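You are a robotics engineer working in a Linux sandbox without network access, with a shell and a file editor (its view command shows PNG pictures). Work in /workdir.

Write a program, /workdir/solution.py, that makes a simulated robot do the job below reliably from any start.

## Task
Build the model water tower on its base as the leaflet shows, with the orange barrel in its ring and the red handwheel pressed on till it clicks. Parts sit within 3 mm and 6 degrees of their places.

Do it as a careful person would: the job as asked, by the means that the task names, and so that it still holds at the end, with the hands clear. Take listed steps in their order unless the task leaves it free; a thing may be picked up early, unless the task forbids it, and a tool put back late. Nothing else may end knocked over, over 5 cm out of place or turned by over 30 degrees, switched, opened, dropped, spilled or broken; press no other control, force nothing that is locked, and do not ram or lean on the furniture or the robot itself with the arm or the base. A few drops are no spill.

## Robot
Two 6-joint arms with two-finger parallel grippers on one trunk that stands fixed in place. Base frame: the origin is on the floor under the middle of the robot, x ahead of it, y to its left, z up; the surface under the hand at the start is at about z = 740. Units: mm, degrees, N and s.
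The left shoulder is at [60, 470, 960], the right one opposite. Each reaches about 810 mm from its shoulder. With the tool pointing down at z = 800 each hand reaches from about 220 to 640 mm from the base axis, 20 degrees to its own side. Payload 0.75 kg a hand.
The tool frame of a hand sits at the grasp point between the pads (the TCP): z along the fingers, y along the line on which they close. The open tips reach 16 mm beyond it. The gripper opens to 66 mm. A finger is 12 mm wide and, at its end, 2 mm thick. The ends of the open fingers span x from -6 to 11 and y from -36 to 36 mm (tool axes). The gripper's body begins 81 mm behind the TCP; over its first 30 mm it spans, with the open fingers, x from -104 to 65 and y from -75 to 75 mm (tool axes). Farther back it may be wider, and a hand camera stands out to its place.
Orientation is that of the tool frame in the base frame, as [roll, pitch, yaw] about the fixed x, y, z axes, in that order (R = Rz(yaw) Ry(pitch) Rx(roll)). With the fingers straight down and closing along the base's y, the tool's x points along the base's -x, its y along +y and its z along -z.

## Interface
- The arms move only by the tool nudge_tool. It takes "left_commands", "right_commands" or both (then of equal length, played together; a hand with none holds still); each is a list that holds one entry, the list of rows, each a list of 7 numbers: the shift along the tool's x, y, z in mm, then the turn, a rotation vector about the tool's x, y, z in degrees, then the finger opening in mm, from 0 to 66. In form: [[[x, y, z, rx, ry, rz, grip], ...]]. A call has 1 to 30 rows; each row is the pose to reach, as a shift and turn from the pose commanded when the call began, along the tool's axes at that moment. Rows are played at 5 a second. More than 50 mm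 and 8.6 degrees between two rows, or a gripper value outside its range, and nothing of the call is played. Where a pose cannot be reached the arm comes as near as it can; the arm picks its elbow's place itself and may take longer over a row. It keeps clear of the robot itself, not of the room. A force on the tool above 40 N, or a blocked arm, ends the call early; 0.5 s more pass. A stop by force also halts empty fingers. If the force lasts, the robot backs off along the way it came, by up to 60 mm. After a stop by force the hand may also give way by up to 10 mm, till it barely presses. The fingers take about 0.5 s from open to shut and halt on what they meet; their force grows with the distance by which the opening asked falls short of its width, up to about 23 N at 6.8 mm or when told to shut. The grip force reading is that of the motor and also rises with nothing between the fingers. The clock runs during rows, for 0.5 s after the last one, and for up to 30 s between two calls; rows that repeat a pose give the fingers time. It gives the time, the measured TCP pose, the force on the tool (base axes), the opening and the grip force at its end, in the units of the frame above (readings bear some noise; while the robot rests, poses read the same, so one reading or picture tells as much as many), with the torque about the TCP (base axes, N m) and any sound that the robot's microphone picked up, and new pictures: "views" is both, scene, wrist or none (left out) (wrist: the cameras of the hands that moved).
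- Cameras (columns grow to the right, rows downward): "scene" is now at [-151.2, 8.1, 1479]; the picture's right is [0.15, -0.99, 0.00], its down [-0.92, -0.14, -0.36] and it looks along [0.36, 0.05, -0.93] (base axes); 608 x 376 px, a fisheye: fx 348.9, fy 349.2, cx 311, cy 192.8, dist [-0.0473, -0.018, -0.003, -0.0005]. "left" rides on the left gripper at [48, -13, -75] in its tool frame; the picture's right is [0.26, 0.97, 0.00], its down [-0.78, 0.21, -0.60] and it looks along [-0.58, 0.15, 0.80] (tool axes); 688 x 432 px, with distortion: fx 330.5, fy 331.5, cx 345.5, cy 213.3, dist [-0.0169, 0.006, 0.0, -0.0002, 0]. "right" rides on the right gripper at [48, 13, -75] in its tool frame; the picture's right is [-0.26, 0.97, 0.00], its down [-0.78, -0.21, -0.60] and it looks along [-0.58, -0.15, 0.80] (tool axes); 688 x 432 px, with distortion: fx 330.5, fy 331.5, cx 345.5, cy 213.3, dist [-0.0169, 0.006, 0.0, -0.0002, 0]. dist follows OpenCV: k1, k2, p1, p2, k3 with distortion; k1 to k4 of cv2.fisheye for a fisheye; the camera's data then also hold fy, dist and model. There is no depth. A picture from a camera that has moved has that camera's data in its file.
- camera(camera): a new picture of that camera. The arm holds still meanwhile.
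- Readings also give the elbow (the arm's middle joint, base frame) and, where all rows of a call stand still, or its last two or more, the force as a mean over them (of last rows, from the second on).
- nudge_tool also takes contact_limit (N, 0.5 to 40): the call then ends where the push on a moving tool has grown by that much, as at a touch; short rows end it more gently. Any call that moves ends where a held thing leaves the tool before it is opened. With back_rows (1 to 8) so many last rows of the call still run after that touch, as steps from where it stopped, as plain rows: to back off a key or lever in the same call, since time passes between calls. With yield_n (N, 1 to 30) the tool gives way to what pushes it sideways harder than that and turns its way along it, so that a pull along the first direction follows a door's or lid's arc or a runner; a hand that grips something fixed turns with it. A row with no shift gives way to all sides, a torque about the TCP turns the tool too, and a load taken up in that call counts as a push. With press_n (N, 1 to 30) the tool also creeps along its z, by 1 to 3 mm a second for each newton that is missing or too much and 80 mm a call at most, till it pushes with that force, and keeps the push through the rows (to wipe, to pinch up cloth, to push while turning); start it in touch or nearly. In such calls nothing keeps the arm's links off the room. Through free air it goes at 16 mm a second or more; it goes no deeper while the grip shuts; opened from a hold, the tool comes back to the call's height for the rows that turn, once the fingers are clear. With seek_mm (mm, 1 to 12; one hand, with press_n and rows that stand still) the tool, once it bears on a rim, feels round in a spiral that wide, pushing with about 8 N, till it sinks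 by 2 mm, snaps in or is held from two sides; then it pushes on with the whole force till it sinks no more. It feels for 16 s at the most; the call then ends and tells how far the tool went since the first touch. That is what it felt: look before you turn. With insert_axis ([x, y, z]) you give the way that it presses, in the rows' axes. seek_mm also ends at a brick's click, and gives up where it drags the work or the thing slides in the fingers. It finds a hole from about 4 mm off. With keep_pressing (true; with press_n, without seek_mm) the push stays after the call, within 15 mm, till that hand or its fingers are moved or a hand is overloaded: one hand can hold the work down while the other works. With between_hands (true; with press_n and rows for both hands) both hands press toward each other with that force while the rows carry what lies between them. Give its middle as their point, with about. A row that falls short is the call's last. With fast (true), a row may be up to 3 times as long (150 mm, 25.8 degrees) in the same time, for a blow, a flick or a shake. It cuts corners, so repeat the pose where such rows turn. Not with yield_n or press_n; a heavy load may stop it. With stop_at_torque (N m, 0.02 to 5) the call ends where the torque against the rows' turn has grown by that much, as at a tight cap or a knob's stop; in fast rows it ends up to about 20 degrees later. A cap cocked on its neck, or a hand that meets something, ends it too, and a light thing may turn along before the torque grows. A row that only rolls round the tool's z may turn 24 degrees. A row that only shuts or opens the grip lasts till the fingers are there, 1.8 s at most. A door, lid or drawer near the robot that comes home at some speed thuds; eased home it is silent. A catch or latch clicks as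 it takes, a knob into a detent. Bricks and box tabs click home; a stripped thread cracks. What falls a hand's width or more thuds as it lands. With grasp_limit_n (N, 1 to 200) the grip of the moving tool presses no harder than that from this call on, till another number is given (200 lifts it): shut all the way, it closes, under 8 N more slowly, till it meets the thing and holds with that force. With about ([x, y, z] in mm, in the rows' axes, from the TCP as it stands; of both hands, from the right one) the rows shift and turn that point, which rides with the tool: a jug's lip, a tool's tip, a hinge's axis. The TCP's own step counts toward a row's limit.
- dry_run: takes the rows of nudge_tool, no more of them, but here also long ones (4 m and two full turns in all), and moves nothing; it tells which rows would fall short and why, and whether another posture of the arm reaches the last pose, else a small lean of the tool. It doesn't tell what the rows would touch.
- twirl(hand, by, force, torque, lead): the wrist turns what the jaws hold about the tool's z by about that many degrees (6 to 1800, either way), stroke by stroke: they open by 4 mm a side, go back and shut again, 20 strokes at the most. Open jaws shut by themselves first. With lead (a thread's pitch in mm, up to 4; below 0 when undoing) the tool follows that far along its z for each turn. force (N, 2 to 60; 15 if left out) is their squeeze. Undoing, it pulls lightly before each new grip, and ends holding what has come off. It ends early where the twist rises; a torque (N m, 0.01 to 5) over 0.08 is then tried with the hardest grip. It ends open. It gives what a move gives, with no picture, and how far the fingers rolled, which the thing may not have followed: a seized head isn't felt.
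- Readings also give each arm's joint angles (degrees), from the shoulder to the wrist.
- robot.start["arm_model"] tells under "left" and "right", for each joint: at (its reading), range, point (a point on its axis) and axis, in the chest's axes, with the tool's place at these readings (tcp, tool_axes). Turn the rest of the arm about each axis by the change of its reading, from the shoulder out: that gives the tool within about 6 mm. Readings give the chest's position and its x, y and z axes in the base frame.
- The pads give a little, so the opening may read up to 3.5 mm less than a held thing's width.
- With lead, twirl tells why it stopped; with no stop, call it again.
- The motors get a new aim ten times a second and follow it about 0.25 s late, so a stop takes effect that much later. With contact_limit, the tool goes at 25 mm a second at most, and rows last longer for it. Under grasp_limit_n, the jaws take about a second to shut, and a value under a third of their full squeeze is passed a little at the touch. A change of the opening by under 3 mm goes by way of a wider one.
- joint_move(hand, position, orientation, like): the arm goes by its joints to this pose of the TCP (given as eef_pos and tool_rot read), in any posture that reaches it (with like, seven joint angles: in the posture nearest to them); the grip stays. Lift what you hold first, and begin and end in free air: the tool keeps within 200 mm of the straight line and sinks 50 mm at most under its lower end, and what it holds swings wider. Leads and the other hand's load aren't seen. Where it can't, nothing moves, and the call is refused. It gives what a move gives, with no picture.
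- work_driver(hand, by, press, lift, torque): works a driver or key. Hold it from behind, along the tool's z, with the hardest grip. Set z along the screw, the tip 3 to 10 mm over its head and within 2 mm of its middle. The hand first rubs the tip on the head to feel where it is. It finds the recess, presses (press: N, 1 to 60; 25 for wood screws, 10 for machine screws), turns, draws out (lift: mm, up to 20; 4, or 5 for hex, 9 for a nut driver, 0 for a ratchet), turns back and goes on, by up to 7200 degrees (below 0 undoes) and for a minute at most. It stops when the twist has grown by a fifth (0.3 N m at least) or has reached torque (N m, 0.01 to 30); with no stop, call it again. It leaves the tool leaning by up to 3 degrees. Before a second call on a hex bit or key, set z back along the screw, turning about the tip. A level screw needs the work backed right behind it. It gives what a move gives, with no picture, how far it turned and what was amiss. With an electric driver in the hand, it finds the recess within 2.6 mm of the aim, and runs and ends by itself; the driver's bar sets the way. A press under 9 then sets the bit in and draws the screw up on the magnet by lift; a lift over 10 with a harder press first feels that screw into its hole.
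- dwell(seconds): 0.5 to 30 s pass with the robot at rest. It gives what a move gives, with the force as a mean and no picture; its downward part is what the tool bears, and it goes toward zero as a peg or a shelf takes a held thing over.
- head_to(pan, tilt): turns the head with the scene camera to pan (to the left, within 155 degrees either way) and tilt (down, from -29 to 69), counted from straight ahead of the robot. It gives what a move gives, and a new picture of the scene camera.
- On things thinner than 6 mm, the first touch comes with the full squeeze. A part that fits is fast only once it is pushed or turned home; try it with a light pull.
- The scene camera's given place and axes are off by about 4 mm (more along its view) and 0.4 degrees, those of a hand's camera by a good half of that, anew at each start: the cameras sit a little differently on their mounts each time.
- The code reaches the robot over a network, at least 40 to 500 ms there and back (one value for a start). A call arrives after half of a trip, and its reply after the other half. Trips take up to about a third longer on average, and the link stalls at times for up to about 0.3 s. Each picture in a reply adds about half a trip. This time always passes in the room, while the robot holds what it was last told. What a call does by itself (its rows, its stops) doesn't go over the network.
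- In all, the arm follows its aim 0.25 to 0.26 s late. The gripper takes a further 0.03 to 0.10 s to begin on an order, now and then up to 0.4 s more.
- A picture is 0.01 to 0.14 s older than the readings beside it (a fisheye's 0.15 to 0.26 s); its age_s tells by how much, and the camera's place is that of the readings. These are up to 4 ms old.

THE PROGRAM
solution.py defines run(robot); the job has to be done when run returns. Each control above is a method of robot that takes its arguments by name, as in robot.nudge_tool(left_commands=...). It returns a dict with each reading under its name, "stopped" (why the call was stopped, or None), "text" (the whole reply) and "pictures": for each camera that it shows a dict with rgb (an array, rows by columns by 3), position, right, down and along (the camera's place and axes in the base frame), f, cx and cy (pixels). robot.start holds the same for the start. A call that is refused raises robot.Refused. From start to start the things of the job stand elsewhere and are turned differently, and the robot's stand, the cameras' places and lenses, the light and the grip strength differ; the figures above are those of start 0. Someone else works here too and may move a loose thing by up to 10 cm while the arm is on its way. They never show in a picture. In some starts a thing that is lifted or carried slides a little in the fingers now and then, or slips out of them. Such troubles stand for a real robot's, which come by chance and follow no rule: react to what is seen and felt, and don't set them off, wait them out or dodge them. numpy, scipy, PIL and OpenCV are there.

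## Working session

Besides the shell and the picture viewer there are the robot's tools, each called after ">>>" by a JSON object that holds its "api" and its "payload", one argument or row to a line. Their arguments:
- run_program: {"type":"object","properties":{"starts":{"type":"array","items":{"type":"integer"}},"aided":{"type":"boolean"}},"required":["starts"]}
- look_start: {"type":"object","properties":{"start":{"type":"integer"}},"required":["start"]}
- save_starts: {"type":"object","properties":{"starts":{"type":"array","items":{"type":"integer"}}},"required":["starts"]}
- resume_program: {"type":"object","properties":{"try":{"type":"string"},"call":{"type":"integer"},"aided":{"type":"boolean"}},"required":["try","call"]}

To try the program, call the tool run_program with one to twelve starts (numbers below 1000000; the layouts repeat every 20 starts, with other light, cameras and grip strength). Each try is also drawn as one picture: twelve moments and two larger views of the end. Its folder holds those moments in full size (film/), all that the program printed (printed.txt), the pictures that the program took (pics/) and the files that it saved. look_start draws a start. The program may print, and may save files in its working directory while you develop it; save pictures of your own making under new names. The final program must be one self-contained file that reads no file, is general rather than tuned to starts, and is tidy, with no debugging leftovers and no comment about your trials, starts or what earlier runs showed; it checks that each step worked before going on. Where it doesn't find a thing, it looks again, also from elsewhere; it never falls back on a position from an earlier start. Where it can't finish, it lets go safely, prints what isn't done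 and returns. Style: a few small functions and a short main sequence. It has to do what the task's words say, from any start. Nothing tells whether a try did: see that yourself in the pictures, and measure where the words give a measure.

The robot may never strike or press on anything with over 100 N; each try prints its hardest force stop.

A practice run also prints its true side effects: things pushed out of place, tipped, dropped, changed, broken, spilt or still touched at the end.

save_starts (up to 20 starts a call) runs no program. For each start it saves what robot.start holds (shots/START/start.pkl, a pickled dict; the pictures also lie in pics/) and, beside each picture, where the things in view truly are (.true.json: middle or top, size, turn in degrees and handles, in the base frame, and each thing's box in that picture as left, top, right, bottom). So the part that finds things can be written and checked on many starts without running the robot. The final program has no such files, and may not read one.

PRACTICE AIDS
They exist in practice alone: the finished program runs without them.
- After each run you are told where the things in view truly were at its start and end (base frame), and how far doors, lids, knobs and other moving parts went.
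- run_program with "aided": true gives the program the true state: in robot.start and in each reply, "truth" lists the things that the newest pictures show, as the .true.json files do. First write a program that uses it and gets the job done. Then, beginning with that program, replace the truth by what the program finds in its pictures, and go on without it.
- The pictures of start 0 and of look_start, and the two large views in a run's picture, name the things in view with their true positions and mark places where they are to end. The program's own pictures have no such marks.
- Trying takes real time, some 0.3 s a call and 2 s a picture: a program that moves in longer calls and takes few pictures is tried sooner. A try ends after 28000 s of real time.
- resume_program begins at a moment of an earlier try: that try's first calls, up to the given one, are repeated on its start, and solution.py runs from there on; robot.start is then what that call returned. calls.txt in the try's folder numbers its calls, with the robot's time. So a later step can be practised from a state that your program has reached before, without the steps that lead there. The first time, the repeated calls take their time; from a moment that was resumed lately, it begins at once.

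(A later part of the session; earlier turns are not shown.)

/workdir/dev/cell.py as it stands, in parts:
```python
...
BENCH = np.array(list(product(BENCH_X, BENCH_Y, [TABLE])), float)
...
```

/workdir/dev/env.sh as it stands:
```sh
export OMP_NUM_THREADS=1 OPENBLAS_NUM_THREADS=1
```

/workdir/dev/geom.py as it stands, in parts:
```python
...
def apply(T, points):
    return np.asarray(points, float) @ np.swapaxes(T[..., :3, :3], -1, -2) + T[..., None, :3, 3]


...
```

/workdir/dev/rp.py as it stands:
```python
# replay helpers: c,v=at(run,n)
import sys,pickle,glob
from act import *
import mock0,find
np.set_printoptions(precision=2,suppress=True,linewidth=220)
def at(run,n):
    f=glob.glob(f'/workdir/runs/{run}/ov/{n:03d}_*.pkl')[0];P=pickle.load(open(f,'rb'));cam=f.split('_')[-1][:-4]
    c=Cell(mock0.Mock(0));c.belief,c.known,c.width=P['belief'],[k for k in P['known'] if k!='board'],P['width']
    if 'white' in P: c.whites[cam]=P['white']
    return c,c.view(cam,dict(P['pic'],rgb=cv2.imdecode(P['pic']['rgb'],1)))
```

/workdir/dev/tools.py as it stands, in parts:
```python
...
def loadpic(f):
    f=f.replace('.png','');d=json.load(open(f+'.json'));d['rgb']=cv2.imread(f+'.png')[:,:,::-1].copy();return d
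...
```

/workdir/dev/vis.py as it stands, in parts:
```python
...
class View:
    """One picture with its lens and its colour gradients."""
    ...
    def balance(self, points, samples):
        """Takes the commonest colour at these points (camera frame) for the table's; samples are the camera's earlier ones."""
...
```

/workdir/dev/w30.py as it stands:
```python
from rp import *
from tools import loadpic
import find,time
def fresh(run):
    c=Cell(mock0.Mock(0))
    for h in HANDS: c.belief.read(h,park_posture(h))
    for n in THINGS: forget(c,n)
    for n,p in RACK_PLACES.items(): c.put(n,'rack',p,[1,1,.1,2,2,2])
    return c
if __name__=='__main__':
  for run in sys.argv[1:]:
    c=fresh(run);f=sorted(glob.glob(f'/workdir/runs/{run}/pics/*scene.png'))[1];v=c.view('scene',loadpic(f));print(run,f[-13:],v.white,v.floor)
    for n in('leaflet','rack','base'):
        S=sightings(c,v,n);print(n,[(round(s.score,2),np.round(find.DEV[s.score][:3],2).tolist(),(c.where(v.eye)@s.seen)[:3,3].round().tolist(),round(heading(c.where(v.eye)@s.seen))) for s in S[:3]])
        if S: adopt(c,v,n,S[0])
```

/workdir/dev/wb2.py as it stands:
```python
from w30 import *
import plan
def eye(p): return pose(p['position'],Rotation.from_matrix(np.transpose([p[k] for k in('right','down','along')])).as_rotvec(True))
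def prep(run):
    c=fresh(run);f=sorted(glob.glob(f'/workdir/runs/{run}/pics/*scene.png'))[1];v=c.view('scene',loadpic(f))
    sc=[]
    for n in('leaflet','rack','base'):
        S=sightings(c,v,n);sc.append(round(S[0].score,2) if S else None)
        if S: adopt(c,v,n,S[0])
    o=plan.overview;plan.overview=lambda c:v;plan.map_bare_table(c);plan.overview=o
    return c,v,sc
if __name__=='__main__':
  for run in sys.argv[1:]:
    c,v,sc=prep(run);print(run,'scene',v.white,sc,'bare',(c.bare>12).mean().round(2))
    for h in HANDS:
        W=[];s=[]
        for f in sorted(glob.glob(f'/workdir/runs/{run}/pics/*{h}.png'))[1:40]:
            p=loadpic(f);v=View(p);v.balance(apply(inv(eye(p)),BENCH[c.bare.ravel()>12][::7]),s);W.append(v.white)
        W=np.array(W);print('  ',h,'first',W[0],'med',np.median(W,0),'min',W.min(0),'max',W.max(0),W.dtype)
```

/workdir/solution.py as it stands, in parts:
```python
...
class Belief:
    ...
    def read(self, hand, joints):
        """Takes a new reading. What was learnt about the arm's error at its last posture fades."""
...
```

>>> {"api": "save_starts", "payload": {
  "starts": [1000,1001,1002,1003,1004,1005,1006,1007,1008,1009,1010,1011,1012,1013,1014,1015,1016,1017,1018,1019]
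}}

```text
shots/1000: start.pkl, pics/000_scene.true.json, pics/000_right.true.json, pics/000_left.true.json
shots/1001: start.pkl, pics/000_scene.true.json, pics/000_right.true.json, pics/000_left.true.json
shots/1002: start.pkl, pics/000_scene.true.json, pics/000_right.true.json, pics/000_left.true.json
shots/1003: start.pkl, pics/000_scene.true.json, pics/000_right.true.json, pics/000_left.true.json
shots/1004: start.pkl, pics/000_scene.true.json, pics/000_right.true.json, pics/000_left.true.json
shots/1005: start.pkl, pics/000_scene.true.json, pics/000_right.true.json, pics/000_left.true.json
shots/1006: start.pkl, pics/000_scene.true.json, pics/000_right.true.json, pics/000_left.true.json
shots/1007: start.pkl, pics/000_scene.true.json, pics/000_right.true.json, pics/000_left.true.json
shots/1008: start.pkl, pics/000_scene.true.json, pics/000_right.true.json, pics/000_left.true.json
shots/1009: start.pkl, pics/000_scene.true.json, pics/000_right.true.json, pics/000_left.true.json
shots/1010: start.pkl, pics/000_scene.true.json, pics/000_right.true.json, pics/000_left.true.json
shots/1011: start.pkl, pics/000_scene.true.json, pics/000_right.true.json, pics/000_left.true.json
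shots/1012: start.pkl, pics/000_scene.true.json, pics/000_right.true.json, pics/000_left.true.json
shots/1013: start.pkl, pics/000_scene.true.json, pics/000_right.true.json, pics/000_left.true.json
shots/1014: start.pkl, pics/000_scene.true.json, pics/000_right.true.json, pics/000_left.true.json
shots/1015: start.pkl, pics/000_scene.true.json, pics/000_right.true.json, pics/000_left.true.json
shots/1016: start.pkl, pics/000_scene.true.json, pics/000_right.true.json, pics/000_left.true.json
shots/1017: start.pkl, pics/000_scene.true.json, pics/000_right.true.json, pics/000_left.true.json
shots/1018: start.pkl, pics/000_scene.true.json, pics/000_right.true.json, pics/000_left.true.json
shots/1019: start.pkl, pics/000_scene.true.json, pics/000_right.true.json, pics/000_left.true.json
```

```bash
ls /workdir/shots | tr '\n' ' '; ls /workdir/shots/1000 /workdir/shots/1000/pics
```

```text
0 1 10 1000 1001 1002 1003 1004 1005 1006 1007 1008 1009 1010 1011 1012 1013 1014 1015 1016 1017 1018 1019 11 12 13 14 15 16 17 18 19 2 20 21 22 23 24 25 26 27 28 29 3 30 31 32 33 34 35 36 37 38 39 4 5 6 7 8 9 /workdir/shots/1000:
pics
start.pkl

/workdir/shots/1000/pics:
000_left.json
000_left.png
000_left.true.json
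000_right.json
000_right.png
000_right.true.json
000_scene.json
000_scene.png
000_scene.true.json
```

>>> {"api": "save_starts", "payload": {
  "starts": [1020,1021,1022,1023,1024,1025,1026,1027,1028,1029,1030,1031,1032,1033,1034,1035,1036,1037,1038,1039]
}}

```text
shots/1020: start.pkl, pics/000_scene.true.json, pics/000_right.true.json, pics/000_left.true.json
shots/1021: start.pkl, pics/000_scene.true.json, pics/000_right.true.json, pics/000_left.true.json
shots/1022: start.pkl, pics/000_scene.true.json, pics/000_right.true.json, pics/000_left.true.json
shots/1023: start.pkl, pics/000_scene.true.json, pics/000_right.true.json, pics/000_left.true.json
shots/1024: start.pkl, pics/000_scene.true.json, pics/000_right.true.json, pics/000_left.true.json
shots/1025: start.pkl, pics/000_scene.true.json, pics/000_right.true.json, pics/000_left.true.json
shots/1026: start.pkl, pics/000_scene.true.json, pics/000_right.true.json, pics/000_left.true.json
shots/1027: start.pkl, pics/000_scene.true.json, pics/000_right.true.json, pics/000_left.true.json
shots/1028: start.pkl, pics/000_scene.true.json, pics/000_right.true.json, pics/000_left.true.json
shots/1029: start.pkl, pics/000_scene.true.json, pics/000_right.true.json, pics/000_left.true.json
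shots/1030: start.pkl, pics/000_scene.true.json, pics/000_right.true.json, pics/000_left.true.json
shots/1031: start.pkl, pics/000_scene.true.json, pics/000_right.true.json, pics/000_left.true.json
shots/1032: start.pkl, pics/000_scene.true.json, pics/000_right.true.json, pics/000_left.true.json
shots/1033: start.pkl, pics/000_scene.true.json, pics/000_right.true.json, pics/000_left.true.json
shots/1034: start.pkl, pics/000_scene.true.json, pics/000_right.true.json, pics/000_left.true.json
shots/1035: start.pkl, pics/000_scene.true.json, pics/000_right.true.json, pics/000_left.true.json
shots/1036: start.pkl, pics/000_scene.true.json, pics/000_right.true.json, pics/000_left.true.json
shots/1037: start.pkl, pics/000_scene.true.json, pics/000_right.true.json, pics/000_left.true.json
shots/1038: start.pkl, pics/000_scene.true.json, pics/000_right.true.json, pics/000_left.true.json
shots/1039: start.pkl, pics/000_scene.true.json, pics/000_right.true.json, pics/000_left.true.json
```

```bash
cd /workdir/dev; . ./env.sh; cat > cam1.py <<'E'
from wb2 import *
rows=[]
fs=sorted(glob.glob('/workdir/shots/*/pics/000_*.png'))+sorted(glob.glob('/workdir/runs/02[578]*/pics/000_*.png'))
for f in fs:
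    if 'true' in f: continue
    p=loadpic(f);v=View(p);v.balance(apply(inv(eye(p)),BENCH[::7]),[])
    g=v.rgb.astype(np.float32).mean(2);hp=g-cv2.GaussianBlur(g,(0,0),1);noise=np.median(abs(hp[g>70]))*1.48/np.median(g[g>70])
    a,b=(np.percentile(np.hypot(*np.gradient(cv2.GaussianBlur(g,(0,0),s))),99.7) for s in(.6,2))
    rows.append((f.split('/')[3]+f[-10:-4],*v.white,v.floor,noise,a/b,(v.rgb.max(2)>250).mean()))
pickle.dump(rows,open('cam1.pkl','wb'))
for k in('scene','left','right'):
    R=[r for r in rows if k in r[0]];A=np.array([r[1:] for r in R]);print(k,len(R))
    for j,n in enumerate('r b lum floor noise sharp sat'.split()):
        o=np.argsort(A[:,j]);print('  ',n,np.percentile(A[:,j],[0,5,50,95,100]).round(3).tolist(),R[o[0]][0],R[o[-1]][0])
E
python cam1.py
```

```text
scene 116
   r [-0.198, -0.025, 0.031, 0.089, 0.111] 028_start201_scene 1012_scene
   b [-0.214, -0.144, -0.092, -0.037, 0.051] 7_scene 028_start201_scene
   lum [4.603, 4.773, 4.94, 5.093, 5.197] 28_scene 14_scene
   floor [0.018, 0.018, 0.018, 0.023, 0.026] 0_scene 028_start202_scene
   noise [0.005, 0.006, 0.009, 0.016, 0.018] 21_scene 1028_scene
   sharp [1.918, 1.959, 2.105, 2.306, 2.412] 027_start109_scene 028_start212_scene
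   sat [0.0, 0.0, 0.0, 0.039, 0.102] 1_scene 1017_scene
left 116
   r [-0.1, -0.044, 0.035, 0.081, 0.175] 025_start880_left 028_start2040_left
   b [-0.168, -0.142, -0.076, -0.026, 0.014] 028_start2040_left 340_left
   lum [4.633, 4.913, 5.097, 5.269, 5.444] 10300_left 10270_left
   floor [0.018, 0.018, 0.018, 0.022, 0.028] 00_left 10330_left
   noise [0.004, 0.005, 0.008, 0.014, 0.016] 028_start2170_left 10100_left
   sharp [1.505, 1.625, 1.944, 2.338, 2.47] 280_left 10130_left
   sat [0.0, 0.0, 0.002, 0.144, 0.198] 10000_left 10270_left
right 116
   r [-0.039, -0.019, 0.043, 0.098, 0.149] 2_right 1008_right
   b [-0.182, -0.157, -0.102, -0.053, -0.025] 1009_right 1038_right
   lum [4.398, 4.599, 4.851, 5.019, 5.144] 1000_right 028_start217_right
   floor [0.018, 0.018, 0.018, 0.024, 0.028] 0_right 027_start109_right
   noise [0.004, 0.005, 0.01, 0.015, 0.018] 028_start217_right 027_start109_right
   sharp [1.621, 1.722, 2.036, 2.382, 2.486] 025_start89_right 025_start90_right
   sat [0.0, 0.0, 0.0, 0.047, 0.089] 0_right 025_start98_right
```

```bash
cd /workdir/dev; . ./env.sh; cat mk.py main1.py build.py; sed -i "s/    if 'white' in P: c.whites\[cam\]=P\['white'\]/    if 'white' in P: c.whites[cam]=[P['white']]*300;c.bare+=20/" rp.py; (time timeout 400 python mk.py 1) 2>&1 | tail -8
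```

```text
# dry run on the kinematic mock, with perfect sight: mk.py N
import sys,os,time,json
sys.path.insert(0,'/workdir/dev');n=int(sys.argv[1]);os.makedirs(f'/tmp/mk{n}',exist_ok=True);os.chdir(f'/tmp/mk{n}')
import cell,find,plan,act,main1,mock0,dbg,t2
from act import *
P=t2.layout(n);P.setdefault('wheel',pose((450,400,740)));P.setdefault('barrel',pose((450,440,740)));P['leaflet']=pose((770,0,740),(0,0,-89))
for k,T in dict(platform=(600,-380),frame=(580,-220),green=(360,-245),cream=(476,-506),roof=(364,-386)).items(): P.setdefault(k,pose((*T,745)))
if 'rack' not in P: P['rack']=pose((455,240,740));P.update({k:P['rack']@T for k,T in RACK_PLACES.items()})
bd=[t for cam in('scene','left','right') for t in json.load(open(f'/workdir/shots/{n}/pics/000_{cam}.true.json'))['things'] if t['name']=='tank board']
m=mock0.Mock(n);H={}
def true(name): return forward(H[name][0],m.q[H[name][0]])@H[name][1] if name in H else P[name]
def grip(s,h,g):
    T=forward(h,s.q[h]);mine=[k for k in H if H[k][0]==h]
    if g==0 and not mine:
        k=m.picking;H[k]=(h,inv(T)@P[k]);s.g[h]=m.w-1
    elif g>0:
        for k in mine:
            W=true(k);W=(W@THINGS[k].symmetries)[(W@THINGS[k].symmetries)[:,2,2].round(2).argmax()];del H[k];P[k]=raised(W,3 if k!='wheel' else 0) if W[2,3]>745 or k in RACK_PLACES else raised(W,740-W[2,3])
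            if k in SEATS and norm((W-P['base']@SEATS[k].place)[:2,3])<3: P[k]=raised(W,(P['base']@SEATS[k].place)[2,3]-W[2,3])
        s.g[h]=g
    if 'wheel' in H and true('wheel')[2,3]<769 and norm((true('wheel')-P['base']@SEATS['wheel'].place)[:2,3])<3: dbg.S['cell'].clicked=True
mock0.Mock.grip=grip
def nearest(name,T): 
    c=true(name)@THINGS[name].symmetries;return c[norm(twist(inv(T)@c),axis=1).argmin()]
def eye_of(c,v): return c.where(v.eye) if v.eye=='scene eye' else forward(v.eye[:-4],m.q[v.eye[:-4]])@MOUNT[v.eye[:-4]]
def measure(c,v,name,strict=False):
    prior=c.belief.between(v.eye,name);k=len(visible(v,THINGS[name].shape,prior,c.screens(v.eye,[name])));T=inv(eye_of(c,v))@nearest(name,c.where(name));dbg.S['fit']=(T,0,.6,k)
    if k<30: return None
    c.belief.update(v.eye,name,T,np.eye(6)*30);return True
Cell.measure=measure;Cell.measure_mount=lambda *a:None
def sightings(c,v,name,*a,**k): return [Sighting(.5,true(name),rough_spread(name,true(name),5),inv(eye_of(c,v))@true(name),np.eye(6))]
def map_bare(c):
    overview(c)
    sc=[(THINGS[k].hulls,P[k]) for k in P if k!='base']+[([brick('wood',(-140,140),(-125,125),(-8,8)).hull],pose(b['centre'],(0,0,b['yaw']))) for b in bd[:1]]
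    pts=(BENCH+[0,0,5])[:,None];bare=np.min([h.gap(apply(inv(T),pts[:,0])) for hs,T in sc for h in hs],0)>1
    c.bare=GRID*cv2.distanceTransform(np.pad((bare&(BENCH[:,0]>240)).reshape(len(BENCH_X),-1).astype(np.uint8),1),cv2.DIST_L2,3)[1:-1,1:-1]
p=act.grasp
def pick(c,h,name,g,*a): m.w,m.picking=g.width,name;return p(c,h,name,g,*a)
act.grasp=pick;act.map_bare_table=plan.map_bare_table=map_bare
for o in(find,plan,act): o.sightings=sightings
class Light(View):
    def __init__(s,p,eye):
        s.rgb,s.eye=p['rgb'][:8,:8],eye;s.focal=np.array([p['f'],p['fy']]);s.centre=np.array([p['cx'],p['cy']]);s.dist,s.fisheye=p['dist'],p['model']=='fisheye';s.size=np.array(p['rgb'].shape[1::-1]);s.white=0
    def balance(s,p): pass
cell.View=Light
main1.run(m);L=open('log.txt').read().splitlines()
print(n,'sim',round(m.t),'calls',m.calls,'pics',m.npics,*[w[3][:3]+w[-1][:0]+('~' if 'STOP' in w else '')+':'+[x for x in w if x in HANDS][0][0]+w[w.index('lean')+1] for w in map(str.split,L) if w[2]=='plan'])
import sys
sys.path.insert(0,'/workdir/dev')
import act,dbg
from act import *
def run(robot,only=None,move=True):
    dbg.install(act,['find','confirm','grasp','lift','let_go','sink','pass_gate','watch','carry','put_down','press_wheel','insert','transfer','install','position_base','drag_base'])
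    cell=Cell(dbg.Counting(robot));ck=dbg.load(cell);done=ck['done'] if ck else []
    try:
        if not ck: act.survey(cell);dbg.save(cell,'survey',done=done)
        if move and 'base' not in done: act.position_base(cell);done.append('base');dbg.save(cell,'base',done=done)
        for name in SEATS if only is None else only:
            if name in done: continue
            act.install(cell,name);done.append(name);name=='wheel' and act.press_wheel(cell);cell.call('dwell',seconds=.5);dbg.save(cell,name,done=done)
        for h in HANDS: cell.park(h)
    except Trouble as e: print('GAVE UP:',e)
    if 'truth' in robot.start: dbg.verdict(cell)
    print('done',len(done),'cpu',round(dbg.time.process_time()))
# build.py [dev]: writes ../solution.py (the final program, or the stub that runs the logging driver)
import sys,re
if sys.argv[1:]==['dev']:
    open('../solution.py','w').write("import sys\nsys.path.insert(0, '/workdir/dev')\nimport main1\n\n\ndef run(robot):\n    main1.run(robot)\n");sys.exit()
out=[open('head.txt').read()]
for m in('geom','arm','belief','kit','vis','cell','find','plan','act'):
    L=[l for l in open(m+'.py').read().splitlines() if not re.match(r'from (geom|arm|belief|kit|vis|cell|find|plan) import',l) and not l.endswith('# DEV')]
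    out.append('\n'.join(L).strip('\n')+'\n\n\n')
open('../solution.py','w').write(''.join(out).rstrip('\n')+'\n')
  File "/workdir/dev/cell.py", line 295, in view
    view.balance(apply(inv(self.where(view.eye)), table[::7]), self.whites.setdefault(camera, []))
    ~~~~~~~~~~~~^^^^^^^^^^^^^^^^^^^^^^^^^^^^^^^^^^^^^^^^^^^^^^^^^^^^^^^^^^^^^^^^^^^^^^^^^^^^^^^^^^
TypeError: Light.balance() takes 2 positional arguments but 3 were given

real	0m0.471s
user	0m0.422s
sys	0m0.034s
```

```bash
cd /workdir/dev; . ./env.sh; sed -i 's/def balance(s,p): pass/def balance(s,p,k): pass/' mk.py; (time timeout 400 python mk.py 1) 2>&1 | tail -8; python build.py; cp ../solution.py solution_v3.py; python -c "import ast;ast.parse(open('../solution.py').read())"; python build.py dev
```

```text
TRUTH ['leg 1 [ 84.8 165.9  -6. ] t0', 'leg 2 [88.6 94.  -6. ] t0', 'leg 3 [ 12.9 162.1  -6. ] t0', 'leg 4 [16.7 90.2 -6. ] t0', 'frame [  52.7 -250.9  -53.6] t6', 'platform [  75.4 -409.4 -101.5] t0', 'ladder [-23.3 225.5  -6.6] t3', 'pipe [-24.3 267.1  -6.5] t0', 'green [-170.3 -277.9 -118.1] t10', 'cream [ -53.3 -538.9 -159.1] t0', 'roof [-165.3 -418.9 -188.9] t11', 'wheel [-107.6  391.2  -29. ] t0', 'barrel [-44.2 426.9 -13.6] t0']
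done 14 cpu 97
1 sim 823 calls 385 pics 201 bas:l30 leg:l20 leg:l10 leg:l10 leg:l0 fra:r0 pla:r10 lad:l30 pip:l20 gre:r10 cre:r10 roo:r20 whe:l30 bar:l30

real	1m39.532s
user	1m32.717s
sys	0m4.079s
```

>>> {"api": "run_program", "payload": {
  "starts": [201,204,1000,1027,1028,1010,1006,1009,1011,1018,1019,1013]
}}

```text
start 201: the program ran to its end; ended at 1585 s after 742 calls; force stops 0; side effects: none; picture: runs/031_start201/film.png
truly, at the start (base frame, mm): tower base middle [531.0, 25.0, 759.0], turned 3.0 degrees; tower leg middle [580.0, 320.0, 805.0], turned -90.0 degrees; tower leg middle [580.0, 267.0, 805.0], turned -90.0 degrees; tower leg middle [580.0, 214.0, 805.0], turned -90.0 degrees; tower leg middle [580.0, 161.0, 805.0], turned -90.0 degrees; grey brace frame middle [582.0, -218.0, 762.0], turned -56.0 degrees; tower platform middle [605.0, -383.0, 767.0], turned 104.0 degrees; blue standpipe middle [505.0, 300.0, 816.0], turned -90.0 degrees; yellow model ladder middle [509.0, 200.0, 815.0], turned -90.0 degrees; green tank section middle [359.0, -245.0, 766.0], turned -102.0 degrees; cream tank section middle [476.0, -506.0, 761.0], turned 106.0 degrees; red tank roof middle [364.0, -386.0, 766.0], turned 63.0 degrees; orange model barrel middle [413.0, 421.0, 756.0], turned 65.0 degrees; red handwheel middle [497.0, 398.0, 746.0], turned 176.0 degrees; tank board middle [505.0, -310.0, 748.0], turned -90.0 degrees; water tower leaflet middle [789.0, -73.0, 873.0], turned -87.0 degrees
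truly, at the end (base frame, mm): tower base middle [396.0, 14.0, 759.0], turned -83.0 degrees; tower leg middle [444.0, -16.0, 811.0], turned -83.0 degrees; tower leg middle [373.0, -24.0, 811.0], turned -83.0 degrees; tower leg middle [435.0, 56.0, 811.0], turned -173.0 degrees; tower leg middle [364.0, 47.0, 811.0], turned -173.0 degrees; grey brace frame middle [404.0, 16.0, 816.0], turned 7.0 degrees; tower platform middle [398.0, 16.0, 869.0], turned -83.0 degrees; blue standpipe middle [404.0, 15.0, 822.0], turned -27.0 degrees; yellow model ladder middle [346.0, 8.0, 821.0], turned -83.0 degrees; green tank section middle [405.0, 16.0, 884.0], turned 101.0 degrees; cream tank section middle [405.0, 17.0, 920.0], turned 128.0 degrees; red tank roof middle [404.0, 17.0, 955.0], turned -97.0 degrees; orange model barrel middle [361.0, 84.0, 770.0], turned 72.0 degrees; red handwheel middle [383.0, -61.0, 776.0], turned -132.0 degrees; tank board middle [504.0, -311.0, 748.0], turned -90.0 degrees; girder board middle [506.0, 243.0, 753.0], turned -91.0 degrees
the ladder is not where it should be; trying again
the green is not where it should be; trying again
done 14 cpu 286

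start 204: the program ran to its end; ended at 1268 s after 622 calls; force stops 0; side effects: none; picture: runs/031_start204/film.png
truly, at the start (base frame, mm): tower base middle [498.0, -5.0, 759.0], turned -8.0 degrees; tower leg middle [587.0, 319.0, 805.0], turned -93.0 degrees; tower leg middle [584.0, 266.0, 805.0], turned -93.0 degrees; tower leg middle [581.0, 214.0, 805.0], turned -93.0 degrees; tower leg middle [578.0, 161.0, 805.0], turned -93.0 degrees; grey brace frame middle [411.0, -187.0, 756.0], turned -173.0 degrees; tower platform middle [547.0, -273.0, 766.0], turned 75.0 degrees; blue standpipe middle [511.0, 304.0, 816.0], turned -93.0 degrees; yellow model ladder middle [509.0, 204.0, 815.0], turned -93.0 degrees; green tank section middle [447.0, -501.0, 761.0], turned 79.0 degrees; cream tank section middle [353.0, -414.0, 761.0], turned 2.0 degrees; red tank roof middle [543.0, -478.0, 765.0], turned -145.0 degrees; orange model barrel middle [343.0, 202.0, 756.0], turned -165.0 degrees; red handwheel middle [399.0, 133.0, 750.0], turned 87.0 degrees; tank board middle [512.0, -311.0, 748.0], turned -90.0 degrees; rusty roadside barrier middle [655.0, 813.0, 752.0], turned -86.0 degrees
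truly, at the end (base frame, mm): tower base middle [453.0, -5.0, 759.0], turned -5.0 degrees; tower leg middle [493.0, 36.0, 811.0], turned -5.0 degrees; tower leg middle [485.0, -36.0, 811.0], turned -96.0 degrees; tower leg middle [421.0, 42.0, 811.0], turned 175.0 degrees; grey brace frame middle [453.0, 4.0, 816.0], turned 85.0 degrees; tower platform middle [452.0, -3.0, 869.0], turned -6.0 degrees; yellow model ladder middle [447.0, -55.0, 821.0], turned 175.0 degrees; green tank section middle [453.0, 4.0, 884.0], turned 45.0 degrees; cream tank section middle [453.0, 4.0, 920.0], turned 161.0 degrees; red tank roof middle [453.0, 5.0, 955.0], turned -14.0 degrees; orange model barrel middle [343.0, 202.0, 756.0], turned -165.0 degrees; red handwheel middle [524.0, -33.0, 777.0], turned 161.0 degrees; tank board middle [512.0, -311.0, 748.0], turned -90.0 degrees; girder board middle [505.0, 245.0, 753.0], turned -93.0 degrees
GAVE UP: there is no way to grip the wheel
done 13 cpu 173

start 1000: the program ran to its end; ended at 1522 s after 708 calls; force stops 0; side effects: none; picture: runs/031_start1000/film.png
truly, at the start (base frame, mm): tower base middle [412.0, -24.0, 759.0], turned -164.0 degrees; tower leg middle [530.0, 320.0, 805.0], turned -90.0 degrees; tower leg middle [530.0, 267.0, 805.0], turned -90.0 degrees; tower leg middle [530.0, 214.0, 805.0], turned -90.0 degrees; tower leg middle [530.0, 161.0, 805.0], turned -90.0 degrees; grey brace frame middle [545.0, -214.0, 761.0], turned -14.0 degrees; tower platform middle [568.0, -357.0, 767.0], turned -160.0 degrees; blue standpipe middle [455.0, 300.0, 816.0], turned -90.0 degrees; yellow model ladder middle [459.0, 200.0, 815.0], turned -90.0 degrees; green tank section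 middle [367.0, -301.0, 769.0], turned -34.0 degrees; cream tank section middle [409.0, -504.0, 761.0], turned -4.0 degrees; red tank roof middle [336.0, -403.0, 768.0], turned -71.0 degrees; orange model barrel middle [579.0, 278.0, 756.0], turned -121.0 degrees; red handwheel middle [456.0, 108.0, 746.0], turned 87.0 degrees; tank board middle [450.0, -289.0, 748.0], turned -86.0 degrees; girder board middle [455.0, 240.0, 753.0], turned -90.0 degrees
truly, at the end (base frame, mm): tower base middle [412.0, -24.0, 759.0], turned -164.0 degrees; tower leg middle [391.0, -76.0, 811.0], turned -73.0 degrees; tower leg middle [371.0, -7.0, 811.0], turned 106.0 degrees; tower leg middle [460.0, -56.0, 811.0], turned -73.0 degrees; tower leg middle [440.0, 13.0, 811.0], turned -73.0 degrees; grey brace frame middle [415.0, -32.0, 816.0], turned 106.0 degrees; tower platform middle [414.0, -25.0, 869.0], turned -164.0 degrees; blue standpipe middle [415.0, -32.0, 822.0], turned 137.0 degrees; yellow model ladder middle [399.0, 25.0, 821.0], turned -163.0 degrees; green tank section middle [416.0, -32.0, 884.0], turned -92.0 degrees; cream tank section middle [415.0, -32.0, 920.0], turned -48.0 degrees; red tank roof middle [415.0, -32.0, 955.0], turned -144.0 degrees; orange model barrel middle [477.0, 23.0, 770.0], turned -166.0 degrees; red handwheel middle [336.0, -23.0, 776.0], turned -167.0 degrees; tank board middle [451.0, -289.0, 748.0], turned -86.0 degrees; girder board middle [455.0, 240.0, 753.0], turned -90.0 degrees
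the barrel is not where it should be; trying again
done 14 cpu 203

start 1027: the program ran to its end; ended at 1347 s after 678 calls; force stops 0; side effects: none; picture: runs/031_start1027/film.png
truly, at the start (base frame, mm): tower base middle [535.0, -9.0, 759.0], turned -87.0 degrees; tower leg middle [580.0, 320.0, 805.0], turned -90.0 degrees; tower leg middle [580.0, 267.0, 805.0], turned -90.0 degrees; tower leg middle [580.0, 214.0, 805.0], turned -90.0 degrees; tower leg middle [580.0, 161.0, 805.0], turned -90.0 degrees; grey brace frame middle [521.0, -217.0, 764.0], turned -18.0 degrees; tower platform middle [605.0, -409.0, 764.0], turned 116.0 degrees; blue standpipe middle [505.0, 300.0, 816.0], turned -90.0 degrees; yellow model ladder middle [509.0, 200.0, 815.0], turned -90.0 degrees; green tank section middle [383.0, -9.0, 761.0], turned -47.0 degrees; cream tank section middle [417.0, -453.0, 766.0], turned -99.0 degrees; red tank roof middle [362.0, -194.0, 766.0], turned -26.0 degrees; orange model barrel middle [419.0, 76.0, 756.0], turned 65.0 degrees; red handwheel middle [504.0, 396.0, 746.0], turned -52.0 degrees; tank board middle [495.0, -297.0, 748.0], turned -91.0 degrees; rusty roadside barrier middle [655.0, 813.0, 752.0], turned -86.0 degrees
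truly, at the end (base frame, mm): tower base middle [512.0, 11.0, 759.0], turned -114.0 degrees; tower leg middle [473.0, -10.0, 811.0], turned -24.0 degrees; tower leg middle [568.0, 27.0, 811.0], turned -24.0 degrees; tower leg middle [502.0, 56.0, 811.0], turned -114.0 degrees; grey brace frame middle [520.0, 9.0, 816.0], turned -24.0 degrees; tower platform middle [514.0, 11.0, 869.0], turned -114.0 degrees; blue standpipe middle [520.0, 9.0, 822.0], turned -26.0 degrees; yellow model ladder middle [467.0, 32.0, 821.0], turned -114.0 degrees; green tank section middle [521.0, 8.0, 884.0], turned -100.0 degrees; cream tank section middle [521.0, 8.0, 920.0], turned 57.0 degrees; red tank roof middle [520.0, 8.0, 955.0], turned -95.0 degrees; orange model barrel middle [518.0, 90.0, 770.0], turned -34.0 degrees; red handwheel middle [463.0, -47.0, 776.0], turned 44.0 degrees; tank board middle [496.0, -296.0, 748.0], turned -91.0 degrees; girder board middle [502.0, 240.0, 753.0], turned -90.0 degrees
the roof slipped out; trying again
done 14 cpu 165

start 1028: the program ran to its end; ended at 1168 s after 657 calls; force stops 0; side effects: none; picture: runs/031_start1028/film.png
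truly, at the start (base frame, mm): tower base middle [487.0, -1.0, 759.0], turned 20.0 degrees; tower leg middle [599.0, 311.0, 805.0], turned -92.0 degrees; tower leg middle [597.0, 258.0, 805.0], turned -92.0 degrees; tower leg middle [595.0, 205.0, 805.0], turned -92.0 degrees; tower leg middle [593.0, 152.0, 805.0], turned -92.0 degrees; grey brace frame middle [589.0, -196.0, 761.0], turned -155.0 degrees; tower platform middle [651.0, -406.0, 761.0], turned 83.0 degrees; blue standpipe middle [523.0, 294.0, 816.0], turned -92.0 degrees; yellow model ladder middle [523.0, 194.0, 815.0], turned -92.0 degrees; green tank section middle [407.0, -195.0, 769.0], turned 89.0 degrees; cream tank section middle [387.0, -294.0, 769.0], turned -177.0 degrees; red tank roof middle [470.0, -330.0, 768.0], turned 62.0 degrees; orange model barrel middle [364.0, 182.0, 756.0], turned 10.0 degrees; red handwheel middle [462.0, 417.0, 746.0], turned -8.0 degrees; tank board middle [505.0, -310.0, 748.0], turned -90.0 degrees; girder board middle [521.0, 234.0, 753.0], turned -92.0 degrees
truly, at the end (base frame, mm): tower base middle [443.0, 0.0, 759.0], turned 33.0 degrees; tower leg middle [448.0, 56.0, 811.0], turned -56.0 degrees; tower leg middle [488.0, -4.0, 811.0], turned -56.0 degrees; tower leg middle [388.0, 16.0, 811.0], turned -147.0 degrees; tower leg middle [427.0, -44.0, 811.0], turned -56.0 degrees; grey brace frame middle [438.0, 6.0, 816.0], turned -147.0 degrees; tower platform middle [441.0, 1.0, 869.0], turned 33.0 degrees; blue standpipe middle [437.0, 6.0, 822.0], turned 178.0 degrees; yellow model ladder middle [470.0, -43.0, 821.0], turned -147.0 degrees; green tank section middle [438.0, 6.0, 884.0], turned -131.0 degrees; cream tank section middle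 [438.0, 6.0, 920.0], turned -53.0 degrees; red tank roof middle [438.0, 6.0, 955.0], turned -159.0 degrees; orange model barrel middle [396.0, -64.0, 770.0], turned 104.0 degrees; red handwheel middle [516.0, 22.0, 776.0], turned -170.0 degrees; tank board middle [505.0, -310.0, 748.0], turned -90.0 degrees; girder board middle [519.0, 235.0, 753.0], turned -92.0 degrees
done 14 cpu 177

start 1010: the program ran to its end; ended at 1509 s after 680 calls; force stops 0; side effects: none; picture: runs/031_start1010/film.png
truly, at the start (base frame, mm): tower base middle [457.0, -93.0, 759.0], turned -89.0 degrees; tower leg middle [480.0, 270.0, 805.0], turned -90.0 degrees; tower leg middle [480.0, 217.0, 805.0], turned -90.0 degrees; tower leg middle [480.0, 164.0, 805.0], turned -90.0 degrees; tower leg middle [480.0, 111.0, 805.0], turned -90.0 degrees; grey brace frame middle [465.0, -290.0, 765.0], turned -90.0 degrees; tower platform middle [539.0, -493.0, 760.0], turned 130.0 degrees; blue standpipe middle [405.0, 250.0, 816.0], turned -90.0 degrees; yellow model ladder middle [409.0, 150.0, 815.0], turned -90.0 degrees; green tank section middle [283.0, -138.0, 761.0], turned -174.0 degrees; cream tank section middle [388.0, -543.0, 761.0], turned -25.0 degrees; red tank roof middle [288.0, -407.0, 768.0], turned 10.0 degrees; orange model barrel middle [535.0, 58.0, 756.0], turned 150.0 degrees; red handwheel middle [348.0, 352.0, 746.0], turned 175.0 degrees; tank board middle [405.0, -360.0, 748.0], turned -90.0 degrees; girder board middle [405.0, 190.0, 753.0], turned -90.0 degrees
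truly, at the end (base frame, mm): tower base middle [431.0, -56.0, 759.0], turned -116.0 degrees; tower leg middle [455.0, -106.0, 811.0], turned -26.0 degrees; tower leg middle [390.0, -75.0, 811.0], turned 154.0 degrees; tower leg middle [487.0, -42.0, 811.0], turned -26.0 degrees; tower leg middle [422.0, -10.0, 811.0], turned -26.0 degrees; grey brace frame middle [438.0, -58.0, 816.0], turned -116.0 degrees; tower platform middle [432.0, -55.0, 869.0], turned -115.0 degrees; blue standpipe middle [438.0, -58.0, 822.0], turned 177.0 degrees; yellow model ladder middle [385.0, -33.0, 821.0], turned -116.0 degrees; green tank section middle [438.0, -58.0, 884.0], turned 26.0 degrees; cream tank section middle [438.0, -58.0, 920.0], turned -156.0 degrees; red tank roof middle [437.0, -58.0, 955.0], turned 174.0 degrees; orange model barrel middle [440.0, 23.0, 770.0], turned 124.0 degrees; red handwheel middle [379.0, -112.0, 776.0], turned 117.0 degrees; tank board middle [405.0, -360.0, 748.0], turned -90.0 degrees; girder board middle [399.0, 195.0, 753.0], turned -89.0 degrees
done 14 cpu 200

start 1006: the program ran to its end; ended at 1391 s after 687 calls; force stops 0; side effects: none; picture: runs/031_start1006/film.png
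truly, at the start (base frame, mm): tower base middle [438.0, -17.0, 759.0], turned -92.0 degrees; tower leg middle [480.0, 320.0, 805.0], turned -90.0 degrees; tower leg middle [480.0, 267.0, 805.0], turned -90.0 degrees; tower leg middle [480.0, 214.0, 805.0], turned -90.0 degrees; tower leg middle [480.0, 161.0, 805.0], turned -90.0 degrees; grey brace frame middle [392.0, -190.0, 761.0], turned -64.0 degrees; tower platform middle [506.0, -378.0, 767.0], turned -26.0 degrees; blue standpipe middle [405.0, 300.0, 816.0], turned -90.0 degrees; yellow model ladder middle [409.0, 200.0, 815.0], turned -90.0 degrees; green tank section middle [298.0, 57.0, 761.0], turned 142.0 degrees; cream tank section middle [304.0, -361.0, 769.0], turned 98.0 degrees; red tank roof middle [304.0, -493.0, 760.0], turned 92.0 degrees; orange model barrel middle [546.0, 189.0, 751.0], turned -86.0 degrees; red handwheel middle [430.0, 120.0, 747.0], turned 113.0 degrees; tank board middle [405.0, -310.0, 748.0], turned -90.0 degrees; girder board middle [405.0, 240.0, 753.0], turned -90.0 degrees
truly, at the end (base frame, mm): tower base middle [437.0, -16.0, 759.0], turned -92.0 degrees; tower leg middle [480.0, -52.0, 811.0], turned -92.0 degrees; tower leg middle [408.0, -49.0, 811.0], turned 88.0 degrees; tower leg middle [482.0, 20.0, 811.0], turned 88.0 degrees; tower leg middle [410.0, 23.0, 811.0], turned 178.0 degrees; grey brace frame middle [445.0, -15.0, 816.0], turned -92.0 degrees; tower platform middle [439.0, -14.0, 869.0], turned -92.0 degrees; blue standpipe middle [445.0, -15.0, 822.0], turned 146.0 degrees; yellow model ladder middle [387.0, -13.0, 821.0], turned -92.0 degrees; green tank section middle [445.0, -14.0, 884.0], turned -174.0 degrees; cream tank section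 middle [446.0, -13.0, 920.0], turned -99.0 degrees; red tank roof middle [446.0, -13.0, 955.0], turned -89.0 degrees; orange model barrel middle [413.0, 60.0, 770.0], turned 39.0 degrees; red handwheel middle [412.0, -88.0, 776.0], turned 101.0 degrees; tank board middle [405.0, -310.0, 748.0], turned -90.0 degrees; girder board middle [404.0, 243.0, 753.0], turned -89.0 degrees
the ladder is not where it should be; trying again
done 14 cpu 200

start 1009: the program ran to its end; ended at 1178 s after 658 calls; force stops 0; side effects: none; picture: runs/031_start1009/film.png
truly, at the start (base frame, mm): tower base middle [493.0, -30.0, 759.0], turned -72.0 degrees; tower leg middle [557.0, 323.0, 805.0], turned -99.0 degrees; tower leg middle [549.0, 270.0, 805.0], turned -99.0 degrees; tower leg middle [541.0, 218.0, 805.0], turned -99.0 degrees; tower leg middle [532.0, 165.0, 805.0], turned -99.0 degrees; grey brace frame middle [483.0, -227.0, 764.0], turned 10.0 degrees; tower platform middle [562.0, -378.0, 767.0], turned 24.0 degrees; blue standpipe middle [480.0, 314.0, 816.0], turned -99.0 degrees; yellow model ladder middle [468.0, 215.0, 815.0], turned -99.0 degrees; green tank section middle [371.0, -304.0, 769.0], turned -71.0 degrees; cream tank section middle [331.0, -497.0, 761.0], turned 6.0 degrees; red tank roof middle [433.0, -489.0, 760.0], turned -76.0 degrees; orange model barrel middle [506.0, 244.0, 764.0], turned 153.0 degrees; red handwheel middle [310.0, 6.0, 746.0], turned 147.0 degrees; girder board middle [471.0, 255.0, 753.0], turned -99.0 degrees; tank board middle [455.0, -310.0, 748.0], turned -90.0 degrees
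truly, at the end (base frame, mm): tower base middle [471.0, 6.0, 759.0], turned -85.0 degrees; tower leg middle [518.0, -25.0, 811.0], turned -85.0 degrees; tower leg middle [446.0, -31.0, 811.0], turned 95.0 degrees; tower leg middle [512.0, 47.0, 811.0], turned -85.0 degrees; tower leg middle [440.0, 41.0, 811.0], turned 5.0 degrees; grey brace frame middle [478.0, 7.0, 816.0], turned -85.0 degrees; tower platform middle [472.0, 7.0, 869.0], turned -85.0 degrees; blue standpipe middle [479.0, 8.0, 822.0], turned 124.0 degrees; yellow model ladder middle [420.0, 3.0, 821.0], turned -85.0 degrees; green tank section middle [478.0, 7.0, 884.0], turned -141.0 degrees; cream tank section middle [477.0, 6.0, 920.0], turned -123.0 degrees; red tank roof middle [477.0, 6.0, 955.0], turned 80.0 degrees; orange model barrel middle [438.0, 78.0, 770.0], turned 50.0 degrees; red handwheel middle [455.0, -69.0, 776.0], turned 139.0 degrees; tank board middle [455.0, -310.0, 748.0], turned -90.0 degrees; girder board middle [468.0, 256.0, 753.0], turned -98.0 degrees
done 14 cpu 173

start 1011: the program ran to its end; ended at 1328 s after 746 calls; force stops 0; side effects: none; picture: runs/031_start1011/film.png
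truly, at the start (base frame, mm): tower base middle [546.0, -43.0, 759.0], turned -175.0 degrees; tower leg middle [577.0, 298.0, 805.0], turned -92.0 degrees; tower leg middle [575.0, 245.0, 805.0], turned -92.0 degrees; tower leg middle [573.0, 192.0, 805.0], turned -92.0 degrees; tower leg middle [572.0, 140.0, 805.0], turned -92.0 degrees; grey brace frame middle [540.0, -202.0, 763.0], turned 110.0 degrees; tower platform middle [646.0, -397.0, 761.0], turned -19.0 degrees; blue standpipe middle [502.0, 281.0, 816.0], turned -92.0 degrees; yellow model ladder middle [502.0, 181.0, 815.0], turned -92.0 degrees; green tank section middle [378.0, -212.0, 769.0], turned -54.0 degrees; cream tank section middle [481.0, -488.0, 761.0], turned 123.0 degrees; red tank roof middle [436.0, -336.0, 768.0], turned 59.0 degrees; red handwheel middle [360.0, 1.0, 746.0], turned 177.0 degrees; tank board middle [498.0, -308.0, 748.0], turned -89.0 degrees
truly, at the end (base frame, mm): tower base middle [473.0, -12.0, 759.0], turned -122.0 degrees; tower leg middle [492.0, -65.0, 811.0], turned -32.0 degrees; tower leg middle [431.0, -27.0, 811.0], turned -32.0 degrees; tower leg middle [530.0, -3.0, 811.0], turned -32.0 degrees; tower leg middle [469.0, 35.0, 811.0], turned -32.0 degrees; grey brace frame middle [481.0, -15.0, 816.0], turned 58.0 degrees; tower platform middle [475.0, -12.0, 869.0], turned -122.0 degrees; blue standpipe middle [481.0, -15.0, 822.0], turned -5.0 degrees; yellow model ladder middle [431.0, 16.0, 821.0], turned -122.0 degrees; green tank section middle [481.0, -15.0, 884.0], turned -146.0 degrees; cream tank section middle [481.0, -14.0, 920.0], turned 75.0 degrees; red tank roof middle [481.0, -14.0, 955.0], turned -2.0 degrees; orange model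 barrel middle [490.0, 65.0, 770.0], turned -102.0 degrees; red handwheel middle [416.0, -62.0, 776.0], turned -109.0 degrees; tank board middle [497.0, -308.0, 748.0], turned -89.0 degrees; girder board middle [494.0, 224.0, 753.0], turned -92.0 degrees
done 14 cpu 219

start 1018: the program ran to its end; ended at 1222 s after 677 calls; force stops 0; side effects: none; picture: runs/031_start1018/film.png
truly, at the start (base frame, mm): tower base middle [467.0, -58.0, 759.0], turned 1.0 degrees; tower leg middle [607.0, 322.0, 805.0], turned -97.0 degrees; tower leg middle [601.0, 270.0, 805.0], turned -97.0 degrees; tower leg middle [594.0, 217.0, 805.0], turned -97.0 degrees; tower leg middle [588.0, 165.0, 805.0], turned -97.0 degrees; grey brace frame middle [532.0, -214.0, 764.0], turned 32.0 degrees; tower platform middle [638.0, -405.0, 762.0], turned 170.0 degrees; blue standpipe middle [530.0, 312.0, 816.0], turned -97.0 degrees; yellow model ladder middle [522.0, 212.0, 815.0], turned -97.0 degrees; green tank section middle [368.0, -182.0, 766.0], turned 91.0 degrees; cream tank section middle [420.0, -318.0, 769.0], turned -88.0 degrees; red tank roof middle [407.0, -432.0, 768.0], turned 171.0 degrees; orange model barrel middle [447.0, 345.0, 764.0], turned 76.0 degrees; red handwheel middle [483.0, 140.0, 751.0], turned -19.0 degrees; tank board middle [495.0, -316.0, 748.0], turned -88.0 degrees; rusty roadside barrier middle [655.0, 813.0, 752.0], turned -86.0 degrees
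truly, at the end (base frame, mm): tower base middle [441.0, -22.0, 759.0], turned -12.0 degrees; tower leg middle [484.0, 13.0, 811.0], turned -12.0 degrees; tower leg middle [469.0, -57.0, 811.0], turned -12.0 degrees; tower leg middle [414.0, 28.0, 811.0], turned 168.0 degrees; tower leg middle [399.0, -42.0, 811.0], turned -102.0 degrees; grey brace frame middle [441.0, -14.0, 816.0], turned -12.0 degrees; tower platform middle [440.0, -20.0, 869.0], turned -12.0 degrees; blue standpipe middle [441.0, -15.0, 822.0], turned 137.0 degrees; yellow model ladder middle [429.0, -72.0, 821.0], turned 168.0 degrees; green tank section middle [440.0, -13.0, 884.0], turned 8.0 degrees; cream tank section middle [440.0, -14.0, 920.0], turned -161.0 degrees; red tank roof middle [441.0, -14.0, 955.0], turned 102.0 degrees; orange model barrel middle [362.0, -34.0, 770.0], turned -11.0 degrees; red handwheel middle [507.0, -59.0, 776.0], turned 33.0 degrees; tank board middle [496.0, -315.0, 748.0], turned -88.0 degrees; girder board middle [523.0, 252.0, 753.0], turned -97.0 degrees
done 14 cpu 204

start 1019: the program ran to its end; ended at 1367 s after 690 calls; force stops 0; side effects: none; picture: runs/031_start1019/film.png
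truly, at the start (base frame, mm): tower base middle [475.0, -9.0, 759.0], turned -33.0 degrees; tower leg middle [530.0, 320.0, 805.0], turned -90.0 degrees; tower leg middle [530.0, 267.0, 805.0], turned -90.0 degrees; tower leg middle [530.0, 214.0, 805.0], turned -90.0 degrees; tower leg middle [530.0, 161.0, 805.0], turned -90.0 degrees; grey brace frame middle [435.0, -210.0, 762.0], turned -154.0 degrees; tower platform middle [604.0, -403.0, 761.0], turned -95.0 degrees; blue standpipe middle [455.0, 300.0, 816.0], turned -90.0 degrees; yellow model ladder middle [459.0, 200.0, 815.0], turned -90.0 degrees; green tank section middle [320.0, -182.0, 766.0], turned -176.0 degrees; cream tank section middle [321.0, -323.0, 768.0], turned 158.0 degrees; red tank roof middle [392.0, -493.0, 760.0], turned 0.0 degrees; orange model barrel middle [608.0, 271.0, 756.0], turned -29.0 degrees; red handwheel middle [606.0, 218.0, 746.0], turned 73.0 degrees; girder board middle [455.0, 240.0, 753.0], turned -90.0 degrees; tank board middle [455.0, -310.0, 748.0], turned -90.0 degrees
truly, at the end (base frame, mm): tower base middle [432.0, -9.0, 759.0], turned -21.0 degrees; tower leg middle [481.0, 19.0, 811.0], turned -21.0 degrees; tower leg middle [455.0, -48.0, 811.0], turned -21.0 degrees; tower leg middle [414.0, 45.0, 811.0], turned 69.0 degrees; tower leg middle [388.0, -22.0, 811.0], turned -21.0 degrees; grey brace frame middle [434.0, -1.0, 816.0], turned 69.0 degrees; tower platform middle [432.0, -7.0, 869.0], turned -21.0 degrees; blue standpipe middle [435.0, -2.0, 822.0], turned -25.0 degrees; yellow model ladder middle [413.0, -56.0, 821.0], turned 159.0 degrees; green tank section middle [435.0, -1.0, 884.0], turned 73.0 degrees; cream tank section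 middle [435.0, -1.0, 920.0], turned 48.0 degrees; red tank roof middle [435.0, -1.0, 955.0], turned -82.0 degrees; orange model barrel middle [353.0, -8.0, 770.0], turned -50.0 degrees; red handwheel middle [493.0, -56.0, 776.0], turned -7.0 degrees; tank board middle [455.0, -310.0, 748.0], turned -90.0 degrees; girder board middle [452.0, 242.0, 753.0], turned -90.0 degrees
done 14 cpu 206

start 1013: the program ran to its end; ended at 1182 s after 633 calls; force stops 0; side effects: none; picture: runs/031_start1013/film.png
truly, at the start (base frame, mm): tower base middle [340.0, -18.0, 759.0], turned -180.0 degrees; tower leg middle [480.0, 320.0, 805.0], turned -90.0 degrees; tower leg middle [480.0, 267.0, 805.0], turned -90.0 degrees; tower leg middle [480.0, 214.0, 805.0], turned -90.0 degrees; tower leg middle [480.0, 161.0, 805.0], turned -90.0 degrees; grey brace frame middle [465.0, -240.0, 765.0], turned -90.0 degrees; tower platform middle [503.0, -459.0, 760.0], turned -143.0 degrees; blue standpipe middle [405.0, 300.0, 816.0], turned -90.0 degrees; yellow model ladder middle [409.0, 200.0, 815.0], turned -90.0 degrees; green tank section middle [368.0, -183.0, 769.0], turned -28.0 degrees; cream tank section middle [589.0, -274.0, 761.0], turned 55.0 degrees; red tank roof middle [314.0, -357.0, 768.0], turned -32.0 degrees; red handwheel middle [325.0, 90.0, 746.0], turned -102.0 degrees; tank board middle [405.0, -310.0, 748.0], turned -90.0 degrees; girder board middle [405.0, 240.0, 753.0], turned -90.0 degrees; water tower leaflet middle [682.0, 73.0, 873.0], turned -85.0 degrees
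truly, at the end (base frame, mm): tower base middle [381.0, -19.0, 759.0], turned -180.0 degrees; tower leg middle [347.0, -64.0, 811.0], turned -90.0 degrees; tower leg middle [346.0, 9.0, 811.0], turned -180.0 degrees; tower leg middle [418.0, -63.0, 811.0], turned -89.0 degrees; tower leg middle [418.0, 9.0, 811.0], turned 90.0 degrees; grey brace frame middle [382.0, -27.0, 816.0], turned 0.0 degrees; tower platform middle [381.0, -20.0, 869.0], turned -179.0 degrees; blue standpipe middle [382.0, -28.0, 822.0], turned 174.0 degrees; yellow model ladder middle [381.0, 31.0, 821.0], turned -179.0 degrees; green tank section middle [382.0, -27.0, 884.0], turned 2.0 degrees; cream tank section middle [382.0, -26.0, 920.0], turned 85.0 degrees; red tank roof middle [382.0, -26.0, 955.0], turned -151.0 degrees; orange model barrel middle [456.0, 8.0, 770.0], turned 68.0 degrees; red handwheel middle [308.0, 2.0, 776.0], turned 33.0 degrees; tank board middle [405.0, -310.0, 748.0], turned -90.0 degrees; girder board middle [401.0, 241.0, 753.0], turned -90.0 degrees
the ladder is not where it should be; trying again
done 14 cpu 170
```

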